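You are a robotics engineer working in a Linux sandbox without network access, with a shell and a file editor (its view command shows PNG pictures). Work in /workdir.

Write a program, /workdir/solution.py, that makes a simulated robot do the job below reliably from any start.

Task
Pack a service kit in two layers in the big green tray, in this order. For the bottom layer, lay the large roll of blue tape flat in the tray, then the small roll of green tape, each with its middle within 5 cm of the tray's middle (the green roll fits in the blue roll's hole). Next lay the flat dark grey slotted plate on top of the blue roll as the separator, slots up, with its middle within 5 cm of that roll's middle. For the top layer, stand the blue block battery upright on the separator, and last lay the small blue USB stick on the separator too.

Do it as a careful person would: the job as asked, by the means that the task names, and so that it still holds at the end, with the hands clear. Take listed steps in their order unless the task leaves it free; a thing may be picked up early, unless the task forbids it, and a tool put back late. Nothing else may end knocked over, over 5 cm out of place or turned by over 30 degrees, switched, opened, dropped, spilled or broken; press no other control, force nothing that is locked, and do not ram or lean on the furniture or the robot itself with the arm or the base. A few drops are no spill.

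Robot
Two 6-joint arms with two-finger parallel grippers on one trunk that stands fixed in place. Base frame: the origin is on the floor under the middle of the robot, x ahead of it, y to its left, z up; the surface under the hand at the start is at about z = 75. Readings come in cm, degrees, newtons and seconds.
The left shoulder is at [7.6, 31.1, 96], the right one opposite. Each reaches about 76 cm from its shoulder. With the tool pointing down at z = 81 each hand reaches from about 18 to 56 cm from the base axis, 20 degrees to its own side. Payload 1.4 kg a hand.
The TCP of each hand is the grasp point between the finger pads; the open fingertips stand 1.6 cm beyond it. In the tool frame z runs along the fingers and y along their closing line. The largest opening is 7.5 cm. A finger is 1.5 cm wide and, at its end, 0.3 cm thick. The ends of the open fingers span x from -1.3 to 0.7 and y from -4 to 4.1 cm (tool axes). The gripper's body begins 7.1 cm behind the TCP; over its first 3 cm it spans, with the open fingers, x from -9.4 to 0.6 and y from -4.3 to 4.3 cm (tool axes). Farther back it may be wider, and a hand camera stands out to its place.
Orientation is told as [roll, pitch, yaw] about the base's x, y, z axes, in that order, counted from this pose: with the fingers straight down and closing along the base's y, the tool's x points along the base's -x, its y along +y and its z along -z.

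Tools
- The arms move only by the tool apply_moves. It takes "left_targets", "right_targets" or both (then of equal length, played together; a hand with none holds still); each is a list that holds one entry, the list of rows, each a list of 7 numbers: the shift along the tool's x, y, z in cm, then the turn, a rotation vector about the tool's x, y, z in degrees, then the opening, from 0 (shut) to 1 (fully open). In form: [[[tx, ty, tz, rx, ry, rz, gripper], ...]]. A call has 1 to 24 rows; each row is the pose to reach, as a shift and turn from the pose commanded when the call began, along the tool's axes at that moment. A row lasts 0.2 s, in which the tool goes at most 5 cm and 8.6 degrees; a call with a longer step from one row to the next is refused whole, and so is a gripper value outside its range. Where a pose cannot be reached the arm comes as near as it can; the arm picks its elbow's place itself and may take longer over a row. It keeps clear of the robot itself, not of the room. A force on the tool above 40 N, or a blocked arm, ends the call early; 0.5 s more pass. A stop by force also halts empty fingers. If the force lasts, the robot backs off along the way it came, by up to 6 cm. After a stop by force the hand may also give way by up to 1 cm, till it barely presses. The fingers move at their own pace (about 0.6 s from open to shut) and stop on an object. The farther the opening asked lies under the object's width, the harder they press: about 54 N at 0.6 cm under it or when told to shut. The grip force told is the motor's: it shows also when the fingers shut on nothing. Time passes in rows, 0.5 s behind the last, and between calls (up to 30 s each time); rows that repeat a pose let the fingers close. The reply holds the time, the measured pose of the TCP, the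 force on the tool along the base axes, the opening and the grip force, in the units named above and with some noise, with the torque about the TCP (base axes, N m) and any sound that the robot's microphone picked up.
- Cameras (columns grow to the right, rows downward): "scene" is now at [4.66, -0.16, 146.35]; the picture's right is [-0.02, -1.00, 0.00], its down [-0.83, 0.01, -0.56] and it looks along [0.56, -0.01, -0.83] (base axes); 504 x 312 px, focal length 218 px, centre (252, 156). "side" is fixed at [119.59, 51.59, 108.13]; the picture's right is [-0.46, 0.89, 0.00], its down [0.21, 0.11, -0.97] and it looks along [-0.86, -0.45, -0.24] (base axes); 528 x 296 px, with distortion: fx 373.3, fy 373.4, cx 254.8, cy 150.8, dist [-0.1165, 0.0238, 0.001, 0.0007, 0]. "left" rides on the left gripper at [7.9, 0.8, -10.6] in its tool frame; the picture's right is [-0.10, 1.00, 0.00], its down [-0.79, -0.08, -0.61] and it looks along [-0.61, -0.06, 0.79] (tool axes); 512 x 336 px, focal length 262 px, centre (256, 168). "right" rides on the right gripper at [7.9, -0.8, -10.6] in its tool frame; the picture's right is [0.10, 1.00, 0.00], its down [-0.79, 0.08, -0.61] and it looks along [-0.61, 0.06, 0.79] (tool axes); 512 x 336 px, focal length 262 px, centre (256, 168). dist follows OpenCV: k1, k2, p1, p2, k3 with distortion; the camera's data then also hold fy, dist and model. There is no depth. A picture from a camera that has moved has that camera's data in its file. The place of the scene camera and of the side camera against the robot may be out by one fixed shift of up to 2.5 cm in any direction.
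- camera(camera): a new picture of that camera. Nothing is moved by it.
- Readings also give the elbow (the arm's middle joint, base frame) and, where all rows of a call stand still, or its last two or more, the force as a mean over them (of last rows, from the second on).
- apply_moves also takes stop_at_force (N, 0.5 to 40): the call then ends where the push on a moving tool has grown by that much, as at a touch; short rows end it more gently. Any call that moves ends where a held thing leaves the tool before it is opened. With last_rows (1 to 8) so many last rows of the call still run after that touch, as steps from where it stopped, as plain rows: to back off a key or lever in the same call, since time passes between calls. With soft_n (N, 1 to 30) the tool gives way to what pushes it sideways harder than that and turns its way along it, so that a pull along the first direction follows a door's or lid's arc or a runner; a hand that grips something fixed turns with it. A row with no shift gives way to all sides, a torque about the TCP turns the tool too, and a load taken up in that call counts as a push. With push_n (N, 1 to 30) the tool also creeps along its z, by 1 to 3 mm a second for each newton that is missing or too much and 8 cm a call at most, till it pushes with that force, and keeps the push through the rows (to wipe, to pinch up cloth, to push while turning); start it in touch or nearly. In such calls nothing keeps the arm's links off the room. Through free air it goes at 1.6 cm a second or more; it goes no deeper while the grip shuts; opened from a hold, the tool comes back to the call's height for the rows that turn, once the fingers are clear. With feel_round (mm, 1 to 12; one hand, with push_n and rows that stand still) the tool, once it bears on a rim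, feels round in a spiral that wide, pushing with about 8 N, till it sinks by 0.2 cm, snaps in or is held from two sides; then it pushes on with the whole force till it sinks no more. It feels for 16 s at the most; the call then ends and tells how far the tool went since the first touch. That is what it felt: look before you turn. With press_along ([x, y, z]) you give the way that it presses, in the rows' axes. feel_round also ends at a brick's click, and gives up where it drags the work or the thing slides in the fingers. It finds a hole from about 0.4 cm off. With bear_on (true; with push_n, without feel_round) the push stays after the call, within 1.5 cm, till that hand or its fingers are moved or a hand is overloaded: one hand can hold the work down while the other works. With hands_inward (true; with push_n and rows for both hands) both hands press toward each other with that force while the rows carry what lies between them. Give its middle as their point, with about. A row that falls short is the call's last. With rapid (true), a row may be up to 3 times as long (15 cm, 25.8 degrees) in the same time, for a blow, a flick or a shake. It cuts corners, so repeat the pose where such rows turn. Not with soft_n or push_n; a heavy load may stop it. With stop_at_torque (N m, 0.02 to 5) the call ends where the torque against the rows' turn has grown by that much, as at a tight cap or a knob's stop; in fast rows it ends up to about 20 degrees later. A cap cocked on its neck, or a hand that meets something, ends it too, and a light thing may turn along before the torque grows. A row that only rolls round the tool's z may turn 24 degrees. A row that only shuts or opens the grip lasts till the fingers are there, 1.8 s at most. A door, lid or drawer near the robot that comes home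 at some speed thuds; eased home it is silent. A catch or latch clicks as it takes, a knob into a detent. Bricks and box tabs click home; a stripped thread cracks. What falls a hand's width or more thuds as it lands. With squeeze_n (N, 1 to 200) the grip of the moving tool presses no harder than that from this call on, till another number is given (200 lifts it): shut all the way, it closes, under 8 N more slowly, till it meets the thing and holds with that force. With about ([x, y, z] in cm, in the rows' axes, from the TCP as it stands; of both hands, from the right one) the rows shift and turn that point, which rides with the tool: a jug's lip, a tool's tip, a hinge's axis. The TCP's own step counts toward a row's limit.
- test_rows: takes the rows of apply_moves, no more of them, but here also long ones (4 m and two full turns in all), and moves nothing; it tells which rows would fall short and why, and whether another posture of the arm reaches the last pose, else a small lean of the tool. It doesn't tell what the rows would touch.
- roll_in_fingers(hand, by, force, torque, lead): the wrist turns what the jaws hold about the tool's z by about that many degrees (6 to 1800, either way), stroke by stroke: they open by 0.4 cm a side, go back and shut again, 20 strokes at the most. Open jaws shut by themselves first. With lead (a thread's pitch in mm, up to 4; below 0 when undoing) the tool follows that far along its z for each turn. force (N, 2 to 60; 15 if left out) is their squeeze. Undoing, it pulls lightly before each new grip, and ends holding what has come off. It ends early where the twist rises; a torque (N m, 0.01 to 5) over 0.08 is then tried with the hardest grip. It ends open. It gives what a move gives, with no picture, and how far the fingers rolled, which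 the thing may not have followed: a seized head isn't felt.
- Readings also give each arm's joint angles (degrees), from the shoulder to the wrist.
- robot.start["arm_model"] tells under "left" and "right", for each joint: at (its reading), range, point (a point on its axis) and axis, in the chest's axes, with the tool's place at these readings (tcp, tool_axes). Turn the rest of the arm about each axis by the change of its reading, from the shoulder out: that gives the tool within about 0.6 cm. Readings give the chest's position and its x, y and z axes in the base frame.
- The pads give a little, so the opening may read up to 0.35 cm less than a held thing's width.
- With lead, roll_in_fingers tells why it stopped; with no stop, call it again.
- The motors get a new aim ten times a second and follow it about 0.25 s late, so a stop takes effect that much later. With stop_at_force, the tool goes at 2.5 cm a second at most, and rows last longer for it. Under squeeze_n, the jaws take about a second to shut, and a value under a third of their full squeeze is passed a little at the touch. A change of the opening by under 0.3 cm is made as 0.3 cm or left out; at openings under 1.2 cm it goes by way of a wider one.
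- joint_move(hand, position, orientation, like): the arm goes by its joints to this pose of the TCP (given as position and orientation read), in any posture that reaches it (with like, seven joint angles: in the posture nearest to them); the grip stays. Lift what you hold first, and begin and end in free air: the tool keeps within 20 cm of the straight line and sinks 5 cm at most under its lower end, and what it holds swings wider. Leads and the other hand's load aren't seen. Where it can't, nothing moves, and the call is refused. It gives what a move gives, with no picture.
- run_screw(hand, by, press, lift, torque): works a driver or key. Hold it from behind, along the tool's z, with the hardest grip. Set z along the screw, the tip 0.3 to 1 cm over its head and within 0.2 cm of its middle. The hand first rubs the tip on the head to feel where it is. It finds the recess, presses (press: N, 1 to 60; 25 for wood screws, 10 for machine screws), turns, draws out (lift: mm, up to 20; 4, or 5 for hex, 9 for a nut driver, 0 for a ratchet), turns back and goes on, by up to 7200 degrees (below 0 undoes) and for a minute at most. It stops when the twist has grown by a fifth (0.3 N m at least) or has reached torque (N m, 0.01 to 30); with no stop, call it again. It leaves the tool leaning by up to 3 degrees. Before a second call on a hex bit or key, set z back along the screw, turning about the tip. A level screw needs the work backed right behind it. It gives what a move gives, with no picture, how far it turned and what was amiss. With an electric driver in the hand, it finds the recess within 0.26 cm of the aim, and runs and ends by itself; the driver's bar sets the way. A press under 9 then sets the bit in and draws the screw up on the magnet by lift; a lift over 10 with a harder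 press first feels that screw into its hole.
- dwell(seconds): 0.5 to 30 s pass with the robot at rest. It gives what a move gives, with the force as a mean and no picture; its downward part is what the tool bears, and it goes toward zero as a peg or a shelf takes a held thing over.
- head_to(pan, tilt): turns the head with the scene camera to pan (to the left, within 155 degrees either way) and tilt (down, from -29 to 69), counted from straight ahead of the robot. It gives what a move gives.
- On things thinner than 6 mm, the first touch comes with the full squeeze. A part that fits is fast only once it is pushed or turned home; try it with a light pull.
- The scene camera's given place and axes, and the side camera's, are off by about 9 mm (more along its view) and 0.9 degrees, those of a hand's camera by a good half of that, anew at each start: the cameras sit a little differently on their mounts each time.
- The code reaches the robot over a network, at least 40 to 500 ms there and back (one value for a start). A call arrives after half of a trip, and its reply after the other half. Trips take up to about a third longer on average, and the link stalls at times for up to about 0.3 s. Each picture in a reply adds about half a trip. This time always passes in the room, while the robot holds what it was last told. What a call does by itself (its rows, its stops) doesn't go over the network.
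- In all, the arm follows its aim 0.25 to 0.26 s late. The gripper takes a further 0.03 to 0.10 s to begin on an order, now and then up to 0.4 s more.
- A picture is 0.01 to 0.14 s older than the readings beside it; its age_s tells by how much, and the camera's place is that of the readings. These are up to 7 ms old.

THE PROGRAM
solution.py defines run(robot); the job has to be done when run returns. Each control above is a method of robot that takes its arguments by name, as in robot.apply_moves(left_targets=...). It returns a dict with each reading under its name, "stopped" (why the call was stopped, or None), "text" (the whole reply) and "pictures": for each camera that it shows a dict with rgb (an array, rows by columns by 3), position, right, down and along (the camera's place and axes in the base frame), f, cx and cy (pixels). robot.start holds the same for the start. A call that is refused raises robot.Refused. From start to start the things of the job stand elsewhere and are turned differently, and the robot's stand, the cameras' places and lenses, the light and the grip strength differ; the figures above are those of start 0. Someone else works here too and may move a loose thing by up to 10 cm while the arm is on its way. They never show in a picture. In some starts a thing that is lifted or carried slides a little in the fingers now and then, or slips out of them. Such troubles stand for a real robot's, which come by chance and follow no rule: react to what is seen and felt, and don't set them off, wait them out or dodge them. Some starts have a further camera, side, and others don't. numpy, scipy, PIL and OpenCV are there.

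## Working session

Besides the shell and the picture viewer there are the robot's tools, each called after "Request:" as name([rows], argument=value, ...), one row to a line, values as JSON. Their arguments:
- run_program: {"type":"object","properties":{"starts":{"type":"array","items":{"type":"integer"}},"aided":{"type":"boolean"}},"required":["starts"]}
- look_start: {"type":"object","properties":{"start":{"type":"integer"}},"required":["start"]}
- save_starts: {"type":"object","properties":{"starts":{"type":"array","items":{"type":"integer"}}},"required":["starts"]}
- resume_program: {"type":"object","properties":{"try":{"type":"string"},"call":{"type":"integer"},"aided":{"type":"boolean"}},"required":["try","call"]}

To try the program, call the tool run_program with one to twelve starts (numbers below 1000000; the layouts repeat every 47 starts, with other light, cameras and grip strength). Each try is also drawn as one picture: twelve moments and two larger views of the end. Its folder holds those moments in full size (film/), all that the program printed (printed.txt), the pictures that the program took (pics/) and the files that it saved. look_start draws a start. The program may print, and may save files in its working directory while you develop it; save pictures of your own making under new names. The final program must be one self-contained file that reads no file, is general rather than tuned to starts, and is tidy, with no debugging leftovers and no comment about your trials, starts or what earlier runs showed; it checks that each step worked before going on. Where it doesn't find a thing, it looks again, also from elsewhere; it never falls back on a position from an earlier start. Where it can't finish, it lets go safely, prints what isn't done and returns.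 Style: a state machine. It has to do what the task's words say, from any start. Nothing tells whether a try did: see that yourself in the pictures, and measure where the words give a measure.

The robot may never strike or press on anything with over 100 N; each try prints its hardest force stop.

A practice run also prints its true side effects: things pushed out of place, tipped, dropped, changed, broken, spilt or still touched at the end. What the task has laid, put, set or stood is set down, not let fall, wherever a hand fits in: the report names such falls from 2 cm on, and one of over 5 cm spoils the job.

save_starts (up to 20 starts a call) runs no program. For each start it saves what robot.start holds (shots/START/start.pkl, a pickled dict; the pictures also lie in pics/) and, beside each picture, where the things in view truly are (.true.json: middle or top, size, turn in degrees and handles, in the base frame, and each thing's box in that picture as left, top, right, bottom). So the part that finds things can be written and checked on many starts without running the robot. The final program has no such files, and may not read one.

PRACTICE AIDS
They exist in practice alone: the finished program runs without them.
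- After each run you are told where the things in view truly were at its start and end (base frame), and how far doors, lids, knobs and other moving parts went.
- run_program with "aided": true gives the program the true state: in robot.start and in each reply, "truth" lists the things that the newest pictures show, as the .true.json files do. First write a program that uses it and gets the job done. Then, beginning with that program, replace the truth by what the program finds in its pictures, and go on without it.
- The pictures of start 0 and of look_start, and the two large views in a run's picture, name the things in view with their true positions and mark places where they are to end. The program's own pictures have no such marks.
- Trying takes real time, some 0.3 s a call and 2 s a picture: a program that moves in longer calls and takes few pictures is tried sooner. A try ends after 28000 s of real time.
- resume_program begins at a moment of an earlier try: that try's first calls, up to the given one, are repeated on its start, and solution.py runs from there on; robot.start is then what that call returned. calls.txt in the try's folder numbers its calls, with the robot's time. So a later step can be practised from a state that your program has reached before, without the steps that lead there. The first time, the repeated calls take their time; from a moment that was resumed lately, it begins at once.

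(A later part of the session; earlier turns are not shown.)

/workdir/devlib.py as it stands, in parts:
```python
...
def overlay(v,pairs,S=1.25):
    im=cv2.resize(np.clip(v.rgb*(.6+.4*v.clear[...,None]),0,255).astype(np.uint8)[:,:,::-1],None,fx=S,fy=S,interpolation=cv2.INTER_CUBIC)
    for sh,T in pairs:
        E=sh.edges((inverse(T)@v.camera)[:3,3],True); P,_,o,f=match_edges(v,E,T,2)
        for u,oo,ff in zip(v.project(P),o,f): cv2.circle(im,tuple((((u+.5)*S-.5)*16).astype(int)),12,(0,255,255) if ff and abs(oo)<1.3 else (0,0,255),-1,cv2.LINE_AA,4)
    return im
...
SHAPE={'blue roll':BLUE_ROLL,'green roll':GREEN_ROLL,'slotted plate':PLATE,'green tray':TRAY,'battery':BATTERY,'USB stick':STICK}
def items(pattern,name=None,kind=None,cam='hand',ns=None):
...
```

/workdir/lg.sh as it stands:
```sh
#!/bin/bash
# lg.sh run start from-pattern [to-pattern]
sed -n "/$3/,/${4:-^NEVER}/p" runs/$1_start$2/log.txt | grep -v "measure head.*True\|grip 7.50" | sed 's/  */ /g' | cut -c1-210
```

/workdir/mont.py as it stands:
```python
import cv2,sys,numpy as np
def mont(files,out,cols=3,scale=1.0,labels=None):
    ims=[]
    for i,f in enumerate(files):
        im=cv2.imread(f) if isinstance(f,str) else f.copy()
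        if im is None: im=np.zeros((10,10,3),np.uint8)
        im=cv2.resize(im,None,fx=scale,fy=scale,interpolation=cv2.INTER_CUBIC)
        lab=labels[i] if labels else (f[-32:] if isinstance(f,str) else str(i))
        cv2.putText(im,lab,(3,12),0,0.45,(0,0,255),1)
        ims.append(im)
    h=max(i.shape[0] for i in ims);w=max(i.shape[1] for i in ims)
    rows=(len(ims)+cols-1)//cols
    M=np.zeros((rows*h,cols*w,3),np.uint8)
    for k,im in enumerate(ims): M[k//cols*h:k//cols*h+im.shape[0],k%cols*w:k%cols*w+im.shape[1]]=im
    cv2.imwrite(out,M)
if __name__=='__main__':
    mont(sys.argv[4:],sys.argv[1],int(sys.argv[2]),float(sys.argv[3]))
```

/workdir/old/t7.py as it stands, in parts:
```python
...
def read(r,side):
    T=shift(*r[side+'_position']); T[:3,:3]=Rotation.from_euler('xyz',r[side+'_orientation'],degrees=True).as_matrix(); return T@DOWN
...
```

Request:
run_program(starts=[0,1,7,8,9,10,11,12,13,14,15,16], aided=true)

```text
start 0: the program ran to its end; ended at 302 s after 198 calls; force stops 0; side effects: none; picture: runs/008_start0/film.png
truly, at the start (base frame, cm): masking tape middle [52.3, 47.5, 76.2], turned -169.0 degrees; pass crate top [45.0, 14.5, 75.4], turned 84.0 degrees; insulating tape middle [40.3, 42.5, 75.9], turned -85.0 degrees; memory tray middle [37.6, -22.4, 75.5], turned 97.0 degrees; block battery middle [52.6, -27.1, 77.4], turned 144.0 degrees; usb stick middle [65.0, -21.8, 75.4], turned 137.0 degrees; pass tray middle [45.0, 14.5, 78.5], turned 84.0 degrees; bench brush middle [60.0, -33.0, 76.7], turned -90.0 degrees
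truly, at the end (base frame, cm): masking tape middle [43.6, 12.8, 76.6], turned 142.0 degrees; pass crate top [45.0, 14.5, 75.4], turned 84.0 degrees; insulating tape middle [43.4, 12.5, 76.3], turned -130.0 degrees; memory tray middle [44.2, 12.2, 78.4], turned 29.0 degrees; block battery middle [46.1, 15.5, 81.3], turned -150.0 degrees; usb stick middle [45.4, 10.9, 79.4], turned -151.0 degrees; pass tray middle [45.0, 14.5, 78.5], turned 84.0 degrees; bench brush middle [60.0, -33.0, 76.7], turned -90.0 degrees; lot book middle [60.5, -47.0, 75.3], turned -90.0 degrees

start 1: the program ran to its end; ended at 451 s after 305 calls; force stops 1, the hardest at 50 N; side effects: none; picture: runs/008_start1/film.png
truly, at the start (base frame, cm): masking tape middle [54.4, 27.2, 76.2], turned 92.0 degrees; pass crate top [48.5, -1.9, 75.4], turned -95.0 degrees; insulating tape middle [40.3, 29.0, 75.9], turned 29.0 degrees; memory tray middle [38.4, -44.3, 75.5], turned -177.0 degrees; block battery middle [63.2, -35.1, 77.4], turned -131.0 degrees; usb stick middle [69.3, -27.9, 75.4], turned -118.0 degrees; pass tray middle [48.5, -1.9, 78.5], turned -95.0 degrees; bench brush middle [60.0, -43.0, 76.7], turned -90.0 degrees
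truly, at the end (base frame, cm): masking tape middle [47.4, -1.5, 76.6], turned 73.0 degrees; pass crate top [48.5, -1.9, 75.4], turned -95.0 degrees; insulating tape middle [47.2, -1.9, 76.3], turned 12.0 degrees; memory tray middle [47.7, -2.4, 78.4], turned -150.0 degrees; block battery middle [49.8, 0.9, 81.3], turned -60.0 degrees; usb stick middle [70.3, -28.2, 75.4], turned -122.0 degrees; bench brush middle [60.0, -43.0, 76.7], turned -90.0 degrees; lot book middle [60.5, -57.0, 75.3], turned -90.0 degrees
truly, parts that move: parts scale tare button slides from 0 (shut) to 2 (open) mm: -0 at the start, -0 to -0 on the way, -0 at the end
USB stick, grasp: the fingers did not get hold of it
USB stick, grasp: the right arm stopped: stopped in row 6 (right hand): the force on the tool passed its limit
USB stick, grasp: the fingers did not get hold of it
USB stick, grasp: the fingers did not get hold of it
Not done: the USB stick is not packed.

start 7: the program ran to its end; ended at 288 s after 199 calls; force stops 0; side effects: none; picture: runs/008_start7/film.png
truly, at the start (base frame, cm): masking tape middle [52.0, 32.2, 76.2], turned -136.0 degrees; pass crate top [45.8, 0.6, 75.4], turned 179.0 degrees; insulating tape middle [33.2, 24.4, 75.9], turned -38.0 degrees; memory tray middle [38.4, -36.7, 75.5], turned 135.0 degrees; block battery middle [56.4, -23.0, 77.4], turned -100.0 degrees; usb stick middle [59.9, -22.6, 75.4], turned -88.0 degrees; pass tray middle [45.8, 0.6, 78.5], turned 179.0 degrees; bench brush middle [60.0, -43.0, 76.7], turned -90.0 degrees
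truly, at the end (base frame, cm): masking tape middle [45.9, 0.7, 76.6], turned 178.0 degrees; pass crate top [45.8, 0.6, 75.4], turned 179.0 degrees; insulating tape middle [45.5, 0.6, 76.3], turned -43.0 degrees; memory tray middle [46.2, 0.0, 78.4], turned -142.0 degrees; block battery middle [47.5, 3.4, 81.3], turned -53.0 degrees; usb stick middle [43.8, 0.3, 79.4], turned -143.0 degrees; bench brush middle [60.0, -43.0, 76.7], turned -90.0 degrees; lot book middle [60.5, -57.0, 75.3], turned -90.0 degrees
truly, parts that move: parts scale tare button slides from 0 (shut) to 2 (open) mm: -0 at the start, -0 to -0 on the way, -0 at the end
green roll, grasp: it is no longer where it was

start 8: the program ran to its end; ended at 445 s after 247 calls; force stops 0; side effects: none; picture: runs/008_start8/film.png
truly, at the start (base frame, cm): masking tape middle [59.1, 33.4, 76.2], turned -179.0 degrees; pass crate top [57.2, 7.2, 75.4], turned -1.0 degrees; insulating tape middle [36.4, 29.7, 75.9], turned 51.0 degrees; memory tray middle [48.3, -27.8, 75.5], turned -108.0 degrees; block battery middle [51.4, -13.2, 77.4], turned -94.0 degrees; usb stick middle [65.2, -22.3, 75.4], turned -95.0 degrees; pass tray middle [57.2, 7.2, 78.5], turned -1.0 degrees; bench brush middle [65.0, -33.0, 76.7], turned -90.0 degrees
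truly, at the end (base frame, cm): masking tape middle [55.4, 5.6, 76.6], turned 165.0 degrees; pass crate top [57.2, 7.2, 75.4], turned -1.0 degrees; insulating tape middle [55.7, 5.7, 76.3], turned 21.0 degrees; memory tray middle [55.6, 5.1, 78.4], turned -127.0 degrees; block battery middle [56.0, 8.6, 81.3], turned -125.0 degrees; usb stick middle [65.1, -22.3, 75.4], turned -81.0 degrees
USB stick, grasp: the fingers did not get hold of it
USB stick, grasp: it is no longer where it was
USB stick, grasp: it is no longer where it was
USB stick, grasp: the right arm stopped: stopped in row 13 (right hand): the arm was blocked (hand on somethin
Not done: the USB stick is not packed.

start 9: the program ran to its end; ended at 320 s after 199 calls; force stops 0; side effects: none; picture: runs/008_start9/film.png
truly, at the start (base frame, cm): masking tape middle [65.4, 29.5, 76.2], turned -84.0 degrees; pass crate top [44.0, -1.3, 75.4], turned 163.0 degrees; insulating tape middle [41.4, 29.7, 75.9], turned 135.0 degrees; memory tray middle [37.8, -40.1, 75.5], turned -159.0 degrees; block battery middle [52.5, -28.0, 77.4], turned 138.0 degrees; usb stick middle [70.5, -28.0, 75.4], turned -121.0 degrees; pass tray middle [44.0, -1.3, 78.5], turned 163.0 degrees; bench brush middle [60.0, -43.0, 76.7], turned -90.0 degrees
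truly, at the end (base frame, cm): masking tape middle [43.5, -1.0, 76.6], turned -119.0 degrees; pass crate top [44.0, -1.3, 75.4], turned 163.0 degrees; insulating tape middle [43.6, -0.9, 76.3], turned 92.0 degrees; memory tray middle [43.8, -1.5, 78.4], turned -141.0 degrees; block battery middle [45.3, 2.1, 81.3], turned -144.0 degrees; usb stick middle [47.3, -0.8, 79.4], turned -141.0 degrees; bench brush middle [60.0, -43.0, 76.7], turned -90.0 degrees; lot book middle [60.5, -57.0, 75.3], turned -90.0 degrees
truly, parts that move: parts scale tare button slides from 0 (shut) to 2 (open) mm: -0 at the start, -0 to -0 on the way, -0 at the end
USB stick, grasp: it is no longer where it was

start 10: the program ran to its end; ended at 300 s after 189 calls; force stops 0; side effects: none; picture: runs/008_start10/film.png
truly, at the start (base frame, cm): masking tape middle [53.0, 44.4, 76.2], turned 49.0 degrees; pass crate top [46.5, 1.9, 75.4], turned 169.0 degrees; insulating tape middle [39.6, 26.9, 75.9], turned -68.0 degrees; memory tray middle [46.2, -30.8, 75.5], turned -179.0 degrees; block battery middle [55.1, -25.6, 77.4], turned -64.0 degrees; usb stick middle [63.3, -25.5, 75.4], turned 119.0 degrees; pass tray middle [46.5, 1.9, 78.5], turned 169.0 degrees
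truly, at the end (base frame, cm): masking tape middle [45.1, 1.1, 76.6], turned -7.0 degrees; pass crate top [46.5, 1.9, 75.4], turned 169.0 degrees; insulating tape middle [44.9, 0.8, 76.3], turned -99.0 degrees; memory tray middle [45.7, 0.7, 78.4], turned -136.0 degrees; block battery middle [45.6, 3.1, 81.3], turned -46.0 degrees; usb stick middle [42.9, -1.0, 79.4], turned 134.0 degrees; bench brush middle [60.0, -38.0, 76.7], turned -90.0 degrees; lot book middle [60.5, -52.0, 75.3], turned -90.0 degrees
truly, parts that move: parts scale tare button slides from 0 (shut) to 2 (open) mm: -0 at the start, -0 to -0 on the way, -0 at the end

start 11: the program ran to its end; ended at 413 s after 251 calls; force stops 0; side effects: none; picture: runs/008_start11/film.png
truly, at the start (base frame, cm): masking tape middle [55.1, 35.9, 76.2], turned 166.0 degrees; pass crate top [41.5, 5.8, 75.4], turned -96.0 degrees; insulating tape middle [39.7, 32.0, 75.9], turned -178.0 degrees; memory tray middle [31.9, -29.9, 75.5], turned 130.0 degrees; block battery middle [54.2, -20.0, 77.4], turned 164.0 degrees; usb stick middle [62.5, -19.0, 75.4], turned -152.0 degrees; pass tray middle [41.5, 5.8, 78.5], turned -96.0 degrees; bench brush middle [55.0, -38.0, 76.7], turned -90.0 degrees
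truly, at the end (base frame, cm): masking tape middle [40.8, 6.1, 76.6], turned 115.0 degrees; pass crate top [41.5, 5.8, 75.4], turned -96.0 degrees; insulating tape middle [40.7, 6.0, 76.3], turned 136.0 degrees; memory tray middle [41.4, 6.2, 78.4], turned -140.0 degrees; block battery middle [41.8, 8.8, 81.3], turned 130.0 degrees; usb stick middle [41.6, 4.2, 79.4], turned -143.0 degrees; bench brush middle [55.0, -38.0, 76.7], turned -90.0 degrees; lot book middle [55.5, -52.0, 75.3], turned -90.0 degrees
truly, parts that move: parts scale tare button slides from 0 (shut) to 2 (open) mm: -0 at the start, -0 to -0 on the way, -0 at the end
green roll, grasp: it is no longer where it was
slotted plate, carry: the right arm stopped: stopped in row 6 (right hand): the held thing left the tool; the 
USB stick, grasp: it is no longer where it was
USB stick, grasp: it is no longer where it was
USB stick, grasp: it is no longer where it was

start 12: the program ran to its end; ended at 430 s after 252 calls; force stops 0; side effects: none; picture: runs/008_start12/film.png
truly, at the start (base frame, cm): masking tape middle [50.9, 41.3, 76.2], turned 109.0 degrees; pass crate top [44.9, 10.2, 75.4], turned 1.0 degrees; insulating tape middle [32.9, 42.5, 75.9], turned 84.0 degrees; memory tray middle [34.8, -21.3, 75.5], turned 97.0 degrees; block battery middle [46.2, -10.9, 77.4], turned -105.0 degrees; usb stick middle [56.7, -20.0, 75.4], turned -42.0 degrees; pass tray middle [44.9, 10.2, 78.5], turned 1.0 degrees
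truly, at the end (base frame, cm): masking tape middle [43.6, 9.0, 76.6], turned 69.0 degrees; pass crate top [44.9, 10.2, 75.4], turned 1.0 degrees; insulating tape middle [43.2, 8.7, 76.3], turned 24.0 degrees; memory tray middle [43.9, 8.4, 78.4], turned 52.0 degrees; block battery middle [44.3, 11.9, 81.3], turned -127.0 degrees; usb stick middle [56.7, -20.0, 75.4], turned -42.0 degrees; bench brush middle [55.0, -38.0, 76.7], turned -90.0 degrees; lot book middle [55.5, -52.0, 75.3], turned -90.0 degrees; pass tray middle [44.9, 10.2, 78.5], turned 1.0 degrees
truly, parts that move: parts scale tare button slides from 0 (shut) to 2 (open) mm: -0 at the start, -0 to -0 on the way, -0 at the end
USB stick, inspect: it is not to be found
USB stick, inspect: it is not to be found
USB stick, inspect: it is not to be found
USB stick, inspect: it is not to be found
Not done: the USB stick is not packed.

start 13: the program ran to its end; ended at 320 s after 177 calls; force stops 0; side effects: none; picture: runs/008_start13/film.png
truly, at the start (base frame, cm): masking tape middle [54.0, 33.3, 76.2], turned 72.0 degrees; pass crate top [45.8, -1.1, 75.4], turned -94.0 degrees; insulating tape middle [32.7, 33.4, 75.9], turned 16.0 degrees; memory tray middle [29.9, -42.0, 75.5], turned 161.0 degrees; block battery middle [46.1, -27.7, 77.4], turned -49.0 degrees; usb stick middle [61.8, -32.2, 75.4], turned -49.0 degrees; pass tray middle [45.8, -1.1, 78.5], turned -94.0 degrees; bench brush middle [55.0, -43.0, 76.7], turned -90.0 degrees
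truly, at the end (base frame, cm): masking tape middle [45.9, -1.1, 76.6], turned 24.0 degrees; pass crate top [45.8, -1.1, 75.4], turned -94.0 degrees; insulating tape middle [46.0, -0.9, 76.3], turned -29.0 degrees; memory tray middle [45.8, -1.7, 78.4], turned -139.0 degrees; block battery middle [47.0, 1.8, 81.3], turned -50.0 degrees; usb stick middle [42.4, -2.3, 79.4], turned 41.0 degrees; bench brush middle [55.0, -43.0, 76.7], turned -90.0 degrees; lot book middle [55.5, -57.0, 75.3], turned -90.0 degrees
truly, parts that move: parts scale tare button slides from 0 (shut) to 2 (open) mm: -0 at the start, -0 to -0 on the way, -0 at the end

start 14: the program ran to its end; ended at 448 s after 236 calls; force stops 0; side effects: block battery tipped; picture: runs/008_start14/film.png
truly, at the start (base frame, cm): masking tape middle [63.4, 29.5, 76.2], turned 1.0 degrees; pass crate top [52.8, 1.7, 75.4], turned -164.0 degrees; insulating tape middle [35.2, 41.3, 75.9], turned 34.0 degrees; memory tray middle [36.3, -44.5, 75.5], turned 143.0 degrees; block battery middle [44.0, -23.9, 77.4], turned -45.0 degrees; usb stick middle [64.2, -31.9, 75.4], turned -168.0 degrees; pass tray middle [52.8, 1.7, 78.5], turned -164.0 degrees; bench brush middle [60.0, -43.0, 76.7], turned -90.0 degrees
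truly, at the end (base frame, cm): masking tape middle [51.5, 0.0, 76.6], turned -45.0 degrees; pass crate top [52.8, 1.2, 75.4], turned -164.0 degrees; insulating tape middle [51.1, -0.6, 76.3], turned -26.0 degrees; memory tray middle [51.1, 1.4, 78.4], turned -134.0 degrees; block battery middle [54.9, -5.0, 79.5], turned 136.0 degrees; usb stick middle [64.2, -31.9, 75.4], turned -168.0 degrees; bench brush middle [60.0, -43.0, 76.7], turned -90.0 degrees; lot book middle [60.5, -57.0, 75.3], turned -90.0 degrees
truly, parts that move: parts scale tare button slides from 0 (shut) to 2 (open) mm: -0 at the start, -0 to -0 on the way, -0 at the end
base not seen
battery, verify: it does not lie as it should
base not seen
battery, verify: it is not where it was set down
battery, grasp: it is no longer where it was
battery, plan: there is no way to grip it
Not done: the battery is not packed.
Not done: the USB stick is not packed.

start 15: the program ran to its end; ended at 419 s after 270 calls; force stops 0; side effects: none; picture: runs/008_start15/film.png
truly, at the start (base frame, cm): masking tape middle [59.3, 47.9, 76.2], turned -118.0 degrees; pass crate top [42.9, 12.1, 75.4], turned 3.0 degrees; insulating tape middle [35.1, 41.3, 75.9], turned -49.0 degrees; memory tray middle [39.4, -38.6, 75.5], turned 174.0 degrees; block battery middle [65.8, -11.0, 77.4], turned 45.0 degrees; usb stick middle [61.2, -16.0, 75.4], turned 10.0 degrees; pass tray middle [42.9, 12.1, 78.5], turned 3.0 degrees; bench brush middle [60.0, -33.0, 76.7], turned -90.0 degrees
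truly, at the end (base frame, cm): masking tape middle [42.0, 9.6, 76.6], turned 155.0 degrees; pass crate top [42.9, 12.1, 75.4], turned 3.0 degrees; insulating tape middle [42.0, 10.0, 76.3], turned -94.0 degrees; memory tray middle [39.4, -38.6, 75.5], turned 174.0 degrees; block battery middle [65.8, -11.0, 77.4], turned 45.0 degrees; usb stick middle [61.2, -16.0, 75.4], turned 10.0 degrees; pass tray middle [42.9, 12.1, 78.5], turned 3.0 degrees
truly, parts that move: parts scale tare button slides from 0 (shut) to 2 (open) mm: -0 at the start, -0 to -0 on the way, -0 at the end
slotted plate, grasp: the fingers did not get hold of it
slotted plate, grasp: the fingers did not get hold of it
slotted plate, grasp: the fingers did not get hold of it
slotted plate, grasp: the fingers did not get hold of it
Not done: the slotted plate is not packed.
Not done: the battery is not packed.
Not done: the USB stick is not packed.

start 16: the program ran to its end; ended at 234 s after 152 calls; force stops 0; side effects: block battery tipped; picture: runs/008_start16/film.png
truly, at the start (base frame, cm): masking tape middle [63.5, 31.4, 76.2], turned -71.0 degrees; pass crate top [43.5, 5.9, 75.4], turned -1.0 degrees; insulating tape middle [30.6, 37.5, 75.9], turned 9.0 degrees; memory tray middle [40.7, -36.7, 75.5], turned 136.0 degrees; block battery middle [51.3, -18.2, 77.4], turned -140.0 degrees; usb stick middle [66.2, -13.2, 75.4], turned -179.0 degrees; pass tray middle [43.5, 5.9, 78.5], turned -1.0 degrees
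truly, at the end (base frame, cm): masking tape middle [42.7, 4.1, 76.6], turned -116.0 degrees; pass crate top [43.5, 5.9, 75.4], turned -1.0 degrees; insulating tape middle [43.0, 4.1, 76.3], turned -49.0 degrees; memory tray middle [43.4, 3.7, 78.4], turned -116.0 degrees; block battery middle [46.7, 5.4, 79.8], turned -118.0 degrees; usb stick middle [66.2, -13.2, 75.4], turned -179.0 degrees; bench brush middle [60.0, -38.0, 76.7], turned -90.0 degrees; lot book middle [60.5, -52.0, 75.3], turned -90.0 degrees
truly, parts that move: parts scale tare button slides from 0 (shut) to 2 (open) mm: -0 at the start, -0 to -0 on the way, -0 at the end
base not seen
battery, verify: it does not lie as it should
battery, plan: there is no way to grip it
Not done: the battery is not packed.
Not done: the USB stick is not packed.
```

```bash
cd /workdir && ./lg.sh 008 16 "GRASP slotted" "RECOVER" | head -40; echo; ./lg.sh 008 14 "GRASP slotted" "RECOVER" | head -40; python3 - <<'E'
exec(open('devlib.py').read())
ims=[];labs=[]
for s in (16,14):
    for e in items(f'008_start{s}',None,None):
        if (e['name']=='battery' or e['name']=='slotted plate' and e['kind']=='held') and sum(l.startswith(f'008.{s}') for l in labs)<6:
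            ims.append(overlay(e['view'],[(SHAPE[e['name']],e['guesses'][-1])],.9)); labs.append(e['tag']+e['kind'])
mont(ims,'v/a.png',4,1,labs)
E
```

```text
[77] GRASP slotted plate
[81] measure hand slotted plate True 0.99/0.8 0.99/0.8 0.61/0.7 [ 40.83 -36.97 75.5 ] yaw 131 tilt 0 ERR [ 0.13 -0.27 -0. ] yaw -5 truetilt 0
[82] settle [0.15 0.07 0.02]
[83] settle [0.04 0.1 0.05]
[87] touch [ 0.17 0.37 -0.2 -0.01 -0.05 0.02]
[88] grip 0.00 4.81
[88] CARRY slotted plate
[91] SET_DOWN slotted plate
[93] heldfit 0.94 0.79 d [-0.11 -0.41 0.24 -0.11 -0.19 -0.02] [43.1 3.43 81.41] yaw -121 tilt 1 ERR [-0.5 0.23 0.41] yaw -4 truetilt 1
[94] settle [0.03 0.04 0.12]
[102] touch [ 0.13 0.25 0.33 -0.05 0.01 0.37]
[103] grip 6.41 6.42
[104] settle [0.16 0.13 1.82]
[104] VERIFY slotted plate
[109] measure hand slotted plate True 0.96/0.9 0.96/0.9 0.96/0.9 [43.54 3.32 78.4 ] yaw 59 tilt 0 ERR [ 0.14 -0.38 0. ] yaw 175 truetilt 0
[109] SURVEY slotted plate
[111] INSPECT battery
[114] measure hand battery True 0.77/1.0 0.77/1.0 0.73/1.0 [ 51.18 -18.25 77.4 ] yaw 36 tilt 0 ERR [-0.12 -0.05 0. ] yaw 176 truetilt 0
[114] PLAN battery
[114] plan right cost 1.64 lean 22.50 w 1.70 open 4.30 skew 0.00 q [ 12.53 45.22 85.62 32.34 80.66 -20.73] [ 42.08 54.62 58.96 48.86 82.8 -15.17] place [3. 1.75 2.9 ]
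[114] GRASP battery
[118] measure hand battery True 1.00/1.0 1.00/1.0 1.00/1.0 [ 50.84 -18.18 77.4 ] yaw 35 tilt 0 ERR [-0.46 0.02 -0. ] yaw 175 truetilt 0
[119] settle [ 0.01 -0.05 0.22]
[120] settle [-0.08 -0. -0.1 ]
[121] grip 0.00 1.68
[121] CARRY battery
[124] SET_DOWN battery
[126] heldfit 1.00 0.58 d [ 1.04 -0.72 0.48 0.02 0.02 -0.24] [43.7 6.81 84.18] yaw 60 tilt 2 ERR [-0.5 0.11 0.08] yaw 175 truetilt 2
[126] measure hand slotted plate False 0.27/0.6 
[126] PRINT base not seen
[131] settle [0.02 0.03 0.16]
[137] touch [ 0.55 -0.58 -0.11 0.16 0.15 0.15]
[138] grip 3.26 3.27
[139] settle [0.41 0.34 1.59]
[139] VERIFY battery
[144] measure hand battery True 0.95/1.0 0.95/1.0 0.77/1.0 [46.6 5.3 79.75] yaw 57 tilt 90 ERR [-0.1 -0.1 -0.05] yaw 175 truetilt 90
[144] PRINT battery, verify: it does not lie as it should
[144] RECOVER battery

[82] GRASP slotted plate
[86] measure hand slotted plate True 0.98/0.8 0.98/0.8 0.19/0.8 [ 36.43 -44.78 75.5 ] yaw 140 tilt 0 ERR [ 0.13 -0.28 0. ] yaw -3 truetilt 0
[87] settle [ 0.08 0.14 -0.06]
[88] settle [0.11 0.04 0.01]
[92] touch [ 0.1 0.25 -0.03 -0.1 0.07 -0.02]
[93] grip 0.00 4.79
[93] CARRY slotted plate
[96] SET_DOWN slotted plate
[98] heldfit 0.93 0.77 d [-0.2 -0.02 0.14 -0.05 -0.02 -0.02] [50.91 -0.2 80.96] yaw -157 tilt 0 ERR [-0.19 0.3 0.26] yaw -2 truetilt 1
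[103] settle [ 0.03 -0.05 0.24]
[111] touch [ 0.47 -0.07 0.04 0.04 0.06 0.25]
[112] grip 6.39 6.38
[113] settle [0.54 0.34 1.92]
[113] VERIFY slotted plate
[118] measure hand slotted plate True 0.98/1.0 0.98/1.0 0.56/1.0 [51.43 -0.82 78.4 ] yaw 22 tilt 0 ERR [ 0.13 -0.52 0. ] yaw 176 truetilt 0
[118] SURVEY slotted plate
[120] INSPECT battery
[123] measure hand battery True 1.00/1.0 1.00/1.0 1.00/1.0 [ 43.83 -24.15 77.4 ] yaw 133 tilt 0 ERR [-0.17 -0.25 -0. ] yaw 178 truetilt 0
[123] PLAN battery
[123] plan right cost 2.04 lean 30.00 w 2.60 open 5.20 skew 0.00 q [ 3.99 26.34 120.17 11.22 71.08 -34.97] [34.29 58.95 52.72 40.75 95.68 11.06] place [3. 1.75 2.9 ]
[123] GRASP battery
[127] measure hand battery True 1.00/1.0 1.00/1.0 0.69/1.0 [ 43.59 -24.08 77.4 ] yaw 134 tilt 0 ERR [-0.41 -0.18 -0. ] yaw 179 truetilt 0
[128] settle [0.01 0.07 0.08]
[129] settle [-0.03 -0.01 -0.06]
[130] grip 0.00 2.58
[130] CARRY battery
[133] SET_DOWN battery
[135] heldfit 0.66 0.71 d [-0.94 1.68 0.79 0.32 0.09 -1.01] [53.8 2.04 83.51] yaw 113 tilt 2 ERR [-0.2 0.34 1.11] yaw 177 truetilt 6
[135] measure hand slotted plate False 0.27/0.5 
[135] PRINT base not seen
[140] settle [-0.01 -0.02 -0.54]
[148] touch [ 0.27 -0.51 -0.17 0.12 0.1 0.99]
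[149] grip 4.11 4.10
[150] settle [0.75 0.56 2.08]
[150] VERIFY battery
[155] measure hand battery True 0.98/1.0 0.98/1.0 0.90/1.0 [53.75 -0.04 80.2 ] yaw 159 tilt 90 ERR [-0.05 0.06 0. ] yaw -139 truetilt 90
[155] PRINT battery, verify: it does not lie as it should
[155] RECOVER battery
```

View /workdir/v/a.png

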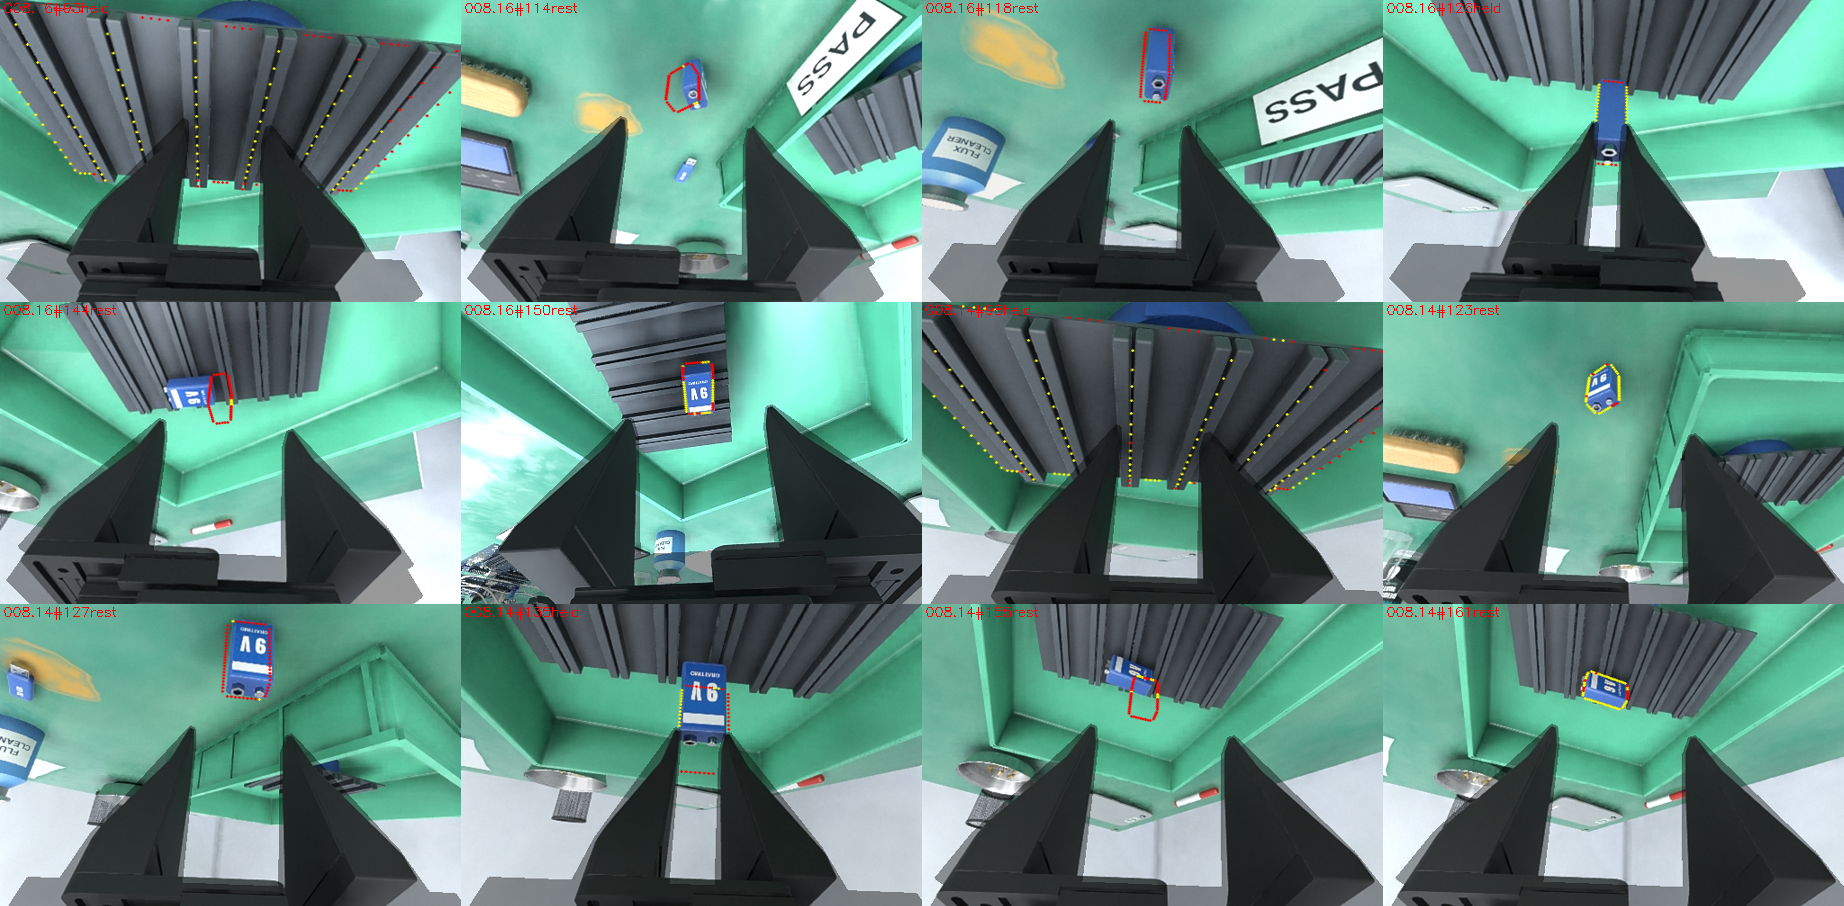

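```bash
cd /workdir && ./lg.sh 008 15 "INSPECT slotted" | head -22; echo; for s in 1 8 11 9; do ./lg.sh 008 $s "INSPECT USB" | grep -v "RECOVER\|SURVEY\|PLAN\|INSPECT" | head -24; echo; done;  python3 - <<'E'
exec(open('devlib.py').read())
ims=[];labs=[]
for s,nm,c in ((15,'slotted plate',2),(1,'USB stick',2),(8,'USB stick',4),(11,'USB stick',4),(12,'USB stick',2),(9,'USB stick',2)):
    for e in list(items(f'008_start{s}',nm,None))[:c]:
            ims.append(overlay(e['view'],[(SHAPE[e['name']],e['guesses'][-1])],.9)); labs.append(e['tag']+e['kind'])
mont(ims,'v/a.png',4,1,labs)
E
```

```text
[83] INSPECT slotted plate
[86] measure hand slotted plate True 0.99/0.9 0.60/1.0 0.57/0.9 [ 39.5 -39.12 75.5 ] yaw 171 tilt 0 ERR [ 0.1 -0.52 0. ] yaw -3 truetilt 0
[86] PLAN slotted plate
[86] plan right cost 3.23 lean 20.00 w 4.80 open 6.70 skew 0.00 q [-14.39 25.81 126.07 8.85 89.98 -6.6 ] [ 47.24 61.38 53.17 47.23 85.16 -20.3 ] place [0. 0. 1.75]
[86] GRASP slotted plate
[90] measure hand slotted plate True 0.98/0.7 0.98/0.7 0.16/0.7 [ 39.6 -38.85 75.5 ] yaw -8 tilt 0 ERR [ 0.2 -0.25 -0. ] yaw 178 truetilt 0
[104] settle [ 1.41 3.43 -0.07]
[114] settle [ 2.68 6.27 -0.92]
[118] touch [ 8. -9. 41.18 -2.5 -6.24 1.15]
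[119] grip 0.00 0.00
[119] PRINT slotted plate, grasp: the fingers did not get hold of it
[119] RECOVER slotted plate
[120] grip 1.60 1.60
[120] SURVEY slotted plate
[124] INSPECT slotted plate
[128] measure hand slotted plate True 0.77/0.7 0.77/0.8 0.77/0.8 [ 40.38 -38.98 75.5 ] yaw 172 tilt 0 ERR [ 0.98 -0.38 -0. ] yaw -2 truetilt 0
[128] PLAN slotted plate
[128] plan right cost 3.22 lean 20.00 w 4.80 open 6.70 skew 0.00 q [-13.77 26.92 124.35 9.13 90.4 -6.04] [ 47.42 61.3 53.45 46.66 85.76 -19.21] place [0. 0. 1.75]
[128] GRASP slotted plate
[133] measure hand slotted plate True 0.76/0.5 0.76/0.5 0.76/0.5 [ 40.49 -39.11 75.5 ] yaw 172 tilt 0 ERR [ 1.09 -0.51 0. ] yaw -2 truetilt 0
[139] settle [11.51 24.44 -8.97]
[144] settle [11.59 24.46 -9.4 ]

[160] measure hand USB stick False 0.00/0.2 
[163] measure hand USB stick True 1.00/1.0 1.00/1.0 1.00/1.0 [ 68.84 -28.26 75.45] yaw -117 tilt 0 ERR [-0.46 -0.36 0.05] yaw 1 truetilt 0
[163] plan right cost 4.78 lean 40.00 w 1.76 open 6.57 skew 24.00 q [ -3.89 71.56 43.61 30.32 62.61 -33.61] [ 31.51 34.52 108.11 -5.36 88.75 1.91] place [ 0. -1.75 0.95]
[163] GRASP USB stick
[167] measure hand USB stick True 0.79/1.0 0.67/1.0 0.50/1.0 [ 69.06 -28.26 75.45] yaw 60 tilt 0 ERR [-0.24 -0.36 0.05] yaw 178 truetilt 0
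[191] settle [ 7.11 -0.38 -0.83]
[212] settle [10.61 -1.26 -0.11]
[222] touch [ 12.85 -9.11 -108.1 -8.31 0.8 0.09]
[223] grip 0.00 0.00
[223] PRINT USB stick, grasp: the fingers did not get hold of it
[224] grip 1.60 1.58
[233] measure hand USB stick False 0.64/1.0 0.62/1.0 0.57/1.0 
[237] measure hand USB stick True 0.93/0.7 0.93/0.7 0.53/0.4 [41.95 -3.99 75.85] yaw -76 tilt 0 ERR [-27.35 23.91 0.45] yaw 42 truetilt 0
[240] measure hand USB stick False 0.48/0.6 0.38/0.2 0.00/0.0 
[244] measure hand USB stick True 0.76/0.9 0.75/0.9 0.71/1.0 [ 74.12 -30.27 75.45] yaw -58 tilt 0 ERR [ 4.82 -2.37 0.05] yaw 60 truetilt 0
[248] measure hand USB stick True 0.67/1.0 0.67/1.0 0.62/1.0 [ 73.45 -32.04 75.45] yaw -31 tilt 0 ERR [ 4.15 -4.14 0.05] yaw 87 truetilt 0
[248] plan right cost 6.90 lean 45.00 w 1.76 open 7.50 skew 48.00 q [ -5.28 77.49 35.29 21.67 72.88 -14.64] [ 23.28 59.19 59.67 65.88 43.8 -99.22] place [-1.5 0.7 0.95]
[248] GRASP USB stick
[251] STOP time: 366.3 left_position: [26.42, 41.05, 100.23] left_orientation: [-1.7, 4.0, 24.5] left_wrist_force: [0.1, -1.1, -0.1] left_moment: [0.04, 0.0, -0.01] left_grip_width: 7.49 left_gripper_force: 0.1
[251] PRINT USB stick, grasp: the right arm stopped: stopped in row 6 (right hand): the force on the tool passed its limit at 50 N (the readings are from after the stop); the commanded pose is now the measured 
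[258] measure hand USB stick True 0.88/1.0 0.88/1.0 0.55/1.0 [ 68.84 -28.21 75.45] yaw -117 tilt 0 ERR [-0.46 -0.31 0.05] yaw 1 truetilt 0
[261] measure hand USB stick True 0.95/1.0 0.95/1.0 0.95/1.0 [ 68.85 -27.97 75.45] yaw -117 tilt 0 ERR [-0.45 -0.07 0.05] yaw 1 truetilt 0
[261] plan right cost 4.79 lean 40.00 w 1.76 open 6.57 skew 24.00 q [ -3.63 71.7 43.32 30.51 62.56 -33.7 ] [ 31.51 34.52 108.11 -5.36 88.75 1.91] place [ 0. -1.75 0.95]
[261] GRASP USB stick

[148] measure hand USB stick False 0.24/0.6 0.00/0.1 
[151] measure hand USB stick False 0.23/0.7 0.02/1.0 
[155] measure hand USB stick True 1.00/1.0 1.00/1.0 1.00/1.0 [ 65.3 -20.85 75.45] yaw 85 tilt 0 ERR [0.1 1.45 0.05] yaw -180 truetilt 0
[155] plan right cost 3.07 lean 30.00 w 5.80 open 7.50 skew 0.00 q [ 9.59 70.58 44.61 35.89 96.22 13.9 ] [ 33.18 60.09 56.16 35.46 79.48 -15.66] place [-3. 0.7 0.95]
[155] GRASP USB stick
[159] measure hand USB stick True 1.00/1.0 1.00/1.0 1.00/1.0 [ 65.23 -22.31 75.45] yaw -95 tilt 0 ERR [ 0.03 -0.01 0.05] yaw 0 truetilt 0
[178] settle [ 5.65 -0.92 -0.23]
[189] settle [ 8.85 -1.47 -0.13]
[194] touch [ 0.66 -7.57 -52.45 -8.27 1.55 0.42]
[195] grip 0.00 0.00
[195] PRINT USB stick, grasp: the fingers did not get hold of it
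[196] grip 1.60 1.59
[204] measure hand USB stick True 1.00/1.0 1.00/1.0 1.00/1.0 [ 65.24 -22.31 75.45] yaw -95 tilt 0 ERR [ 0.04 -0.01 0.05] yaw 0 truetilt 0
[204] plan right cost 2.78 lean 30.00 w 5.80 open 7.50 skew 0.00 q [ 8.08 69.39 47.04 34.49 95.4 12.42] [ 35.82 62.54 51.45 37.34 80.75 -13.32] place [-1.5 2.8 0.95]
[204] GRASP USB stick
[209] measure hand USB stick True 0.86/1.0 0.86/1.0 0.86/1.0 [ 64.31 -20.89 75.45] yaw 99 tilt 0 ERR [-0.79 1.41 0.05] yaw 180 truetilt 0
[209] PRINT USB stick, grasp: it is no longer where it was
[216] measure hand USB stick True 1.00/1.0 1.00/1.0 1.00/1.0 [ 64.86 -20.79 75.45] yaw 99 tilt 0 ERR [-0.24 1.51 0.05] yaw 180 truetilt 0
[216] plan right cost 2.95 lean 30.00 w 5.80 open 7.50 skew 0.00 q [ 8.46 68.09 49.72 32.47 88.74 0.77] [ 33.18 60.09 56.16 35.46 79.48 -15.66] place [-3. 0.7 0.95]
[216] GRASP USB stick
[221] measure hand USB stick True 1.00/1.0 1.00/1.0 1.00/1.0 [ 64.66 -22.57 75.45] yaw -81 tilt 0 ERR [-0.44 -0.27 0.05] yaw 0 truetilt 0
[221] PRINT USB stick, grasp: it is no longer where it was
[228] measure hand USB stick True 1.00/1.0 1.00/1.0 1.00/1.0 [ 65.04 -22.2 75.45] yaw -81 tilt 0 ERR [-0.06 0.1 0.05] yaw 0 truetilt 0
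[228] plan right cost 2.68 lean 30.00 w 5.80 open 7.50 skew 0.00 q [ 6.97 68.05 49.81 32.44 87.97 -0.56] [ 35.82 62.54 51.45 37.34 80.75 -13.32] place [-1.5 2.8 0.95]

[168] measure hand USB stick False 0.60/0.2 
[172] measure hand USB stick True 0.68/0.9 0.50/1.0 0.50/1.0 [ 65. -17.96 75.45] yaw 26 tilt 0 ERR [2.5 1.04 0.05] yaw 178 truetilt 0
[175] measure hand USB stick True 0.90/1.0 0.90/1.0 0.90/1.0 [ 62.47 -19.12 75.45] yaw -154 tilt 0 ERR [-0.03 -0.12 0.05] yaw -2 truetilt 0
[175] plan right cost 1.91 lean 27.50 w 1.76 open 5.53 skew 12.00 q [10.26 65.44 53.5 34.83 87.31 -3.35] [43.99 40.72 90.91 22.23 92.15 5.98] place [-1.5 -1.75 0.95]
[175] GRASP USB stick
[179] measure hand USB stick True 0.83/1.0 0.83/1.0 0.26/1.0 [ 63.78 -18.37 75.45] yaw 26 tilt 0 ERR [1.28 0.63 0.05] yaw 178 truetilt 0
[179] PRINT USB stick, grasp: it is no longer where it was
[180] grip 7.14 7.14
[187] measure hand USB stick True 0.90/1.0 0.90/1.0 0.90/1.0 [ 62.47 -19.25 75.45] yaw -154 tilt 0 ERR [-0.03 -0.25 0.05] yaw -2 truetilt 0
[187] plan right cost 1.91 lean 27.50 w 1.76 open 5.53 skew 12.00 q [10.14 65.37 53.63 34.76 87.3 -3.36] [43.99 40.72 90.91 22.23 92.15 5.98] place [-1.5 -1.75 0.95]
[187] GRASP USB stick
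[191] measure hand USB stick True 0.86/1.0 0.86/1.0 0.26/1.0 [ 63.78 -18.37 75.45] yaw 26 tilt 0 ERR [1.28 0.63 0.05] yaw 178 truetilt 0
[191] PRINT USB stick, grasp: it is no longer where it was
[192] grip 7.14 7.14
[199] measure hand USB stick True 0.90/1.0 0.90/1.0 0.90/1.0 [ 62.45 -19.15 75.45] yaw -154 tilt 0 ERR [-0.05 -0.15 0.05] yaw -2 truetilt 0
[199] plan right cost 1.91 lean 27.50 w 1.76 open 5.53 skew 12.00 q [10.22 65.37 53.64 34.76 87.27 -3.42] [43.99 40.72 90.91 22.23 92.15 5.98] place [-1.5 -1.75 0.95]
[199] GRASP USB stick
[203] measure hand USB stick True 0.83/1.0 0.83/1.0 0.26/1.0 [ 63.79 -18.36 75.45] yaw 26 tilt 0 ERR [1.29 0.64 0.05] yaw 178 truetilt 0
[203] PRINT USB stick, grasp: it is no longer where it was
[204] grip 7.14 7.14
[211] measure hand USB stick True 0.90/1.0 0.90/1.0 0.90/1.0 [ 62.48 -19.23 75.45] yaw -154 tilt 0 ERR [-0.02 -0.23 0.05] yaw -2 truetilt 0
[211] plan right cost 1.91 lean 27.50 w 1.76 open 5.53 skew 12.00 q [10.15 65.39 53.6 34.78 87.31 -3.33] [43.99 40.72 90.91 22.23 92.15 5.98] place [-1.5 -1.75 0.95]
[211] GRASP USB stick
[215] measure hand USB stick True 0.90/1.0 0.86/1.0 0.86/1.0 [ 61.98 -19.23 75.45] yaw -155 tilt 0 ERR [-0.52 -0.23 0.05] yaw -3 truetilt 0

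[149] measure hand USB stick False 0.22/0.2 0.00/0.4 
[152] measure hand USB stick True 1.00/1.0 1.00/1.0 1.00/1.0 [ 70.64 -28.34 75.45] yaw -122 tilt 0 ERR [ 0.14 -0.34 0.05] yaw -1 truetilt 0
[152] plan right cost 5.55 lean 42.50 w 1.76 open 7.43 skew 36.00 q [ -1.93 75.22 40.46 24.98 73.13 -16.99] [ 34.19 35.96 107.65 -5.5 86.39 -1.73] place [ 3. -1.75 0.95]
[152] GRASP USB stick
[156] measure hand USB stick True 0.93/1.0 0.93/1.0 0.79/1.0 [ 71.18 -26.92 75.45] yaw 59 tilt 0 ERR [0.68 1.08 0.05] yaw 180 truetilt 0
[156] PRINT USB stick, grasp: it is no longer where it was
[163] measure hand USB stick True 1.00/1.0 1.00/1.0 1.00/1.0 [ 70.57 -28.06 75.45] yaw -121 tilt 0 ERR [ 0.07 -0.06 0.05] yaw -0 truetilt 0
[163] plan right cost 5.48 lean 42.50 w 1.76 open 7.43 skew 36.00 q [ -1.69 74.93 41.06 24.67 73.15 -16.97] [ 34.19 35.96 107.65 -5.5 86.39 -1.73] place [ 3. -1.75 0.95]
[163] GRASP USB stick
[167] measure hand USB stick True 0.95/1.0 0.93/1.0 0.81/1.0 [ 70.47 -28.13 75.45] yaw -121 tilt 0 ERR [-0.03 -0.13 0.05] yaw -0 truetilt 0
[168] settle [ 0.03 -0.06 0.14]
[169] settle [-0.16 0.02 -0.14]
[174] touch [ 0.01 -0.19 0.24 0.03 0. -0.03]
[175] grip 0.00 1.68
[175] CARRY USB stick
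[178] SET_DOWN USB stick
[180] heldfit 1.00 0.19 d [-4.45 4.96 -0.02 0.19 0.16 0.2 ] [47.41 -0.66 82.72] yaw -142 tilt 6 ERR [0.31 0.54 0.22] yaw -1 truetilt 2
[180] measure hand slotted plate True 0.93/0.5 [43.82 -1.28 78.4 ] yaw 39 tilt 0 ERR [0.12 0.32 0. ] yaw 180 truetilt 0
[183] settle [ 0.04 -0.02 0.17]
[191] touch [ 1.69 -1.86 0.33 0.3 0.21 0.39]
[192] grip 3.27 3.26
[193] settle [0.56 0.36 1.46]
[193] VERIFY USB stick
[198] measure hand USB stick True 1.00/1.0 0.90/1.0 0.52/0.7 [47.42 -0.6 79.35] yaw -141 tilt 0 ERR [ 0.12 0.2 -0.05] yaw 0 truetilt 0
```

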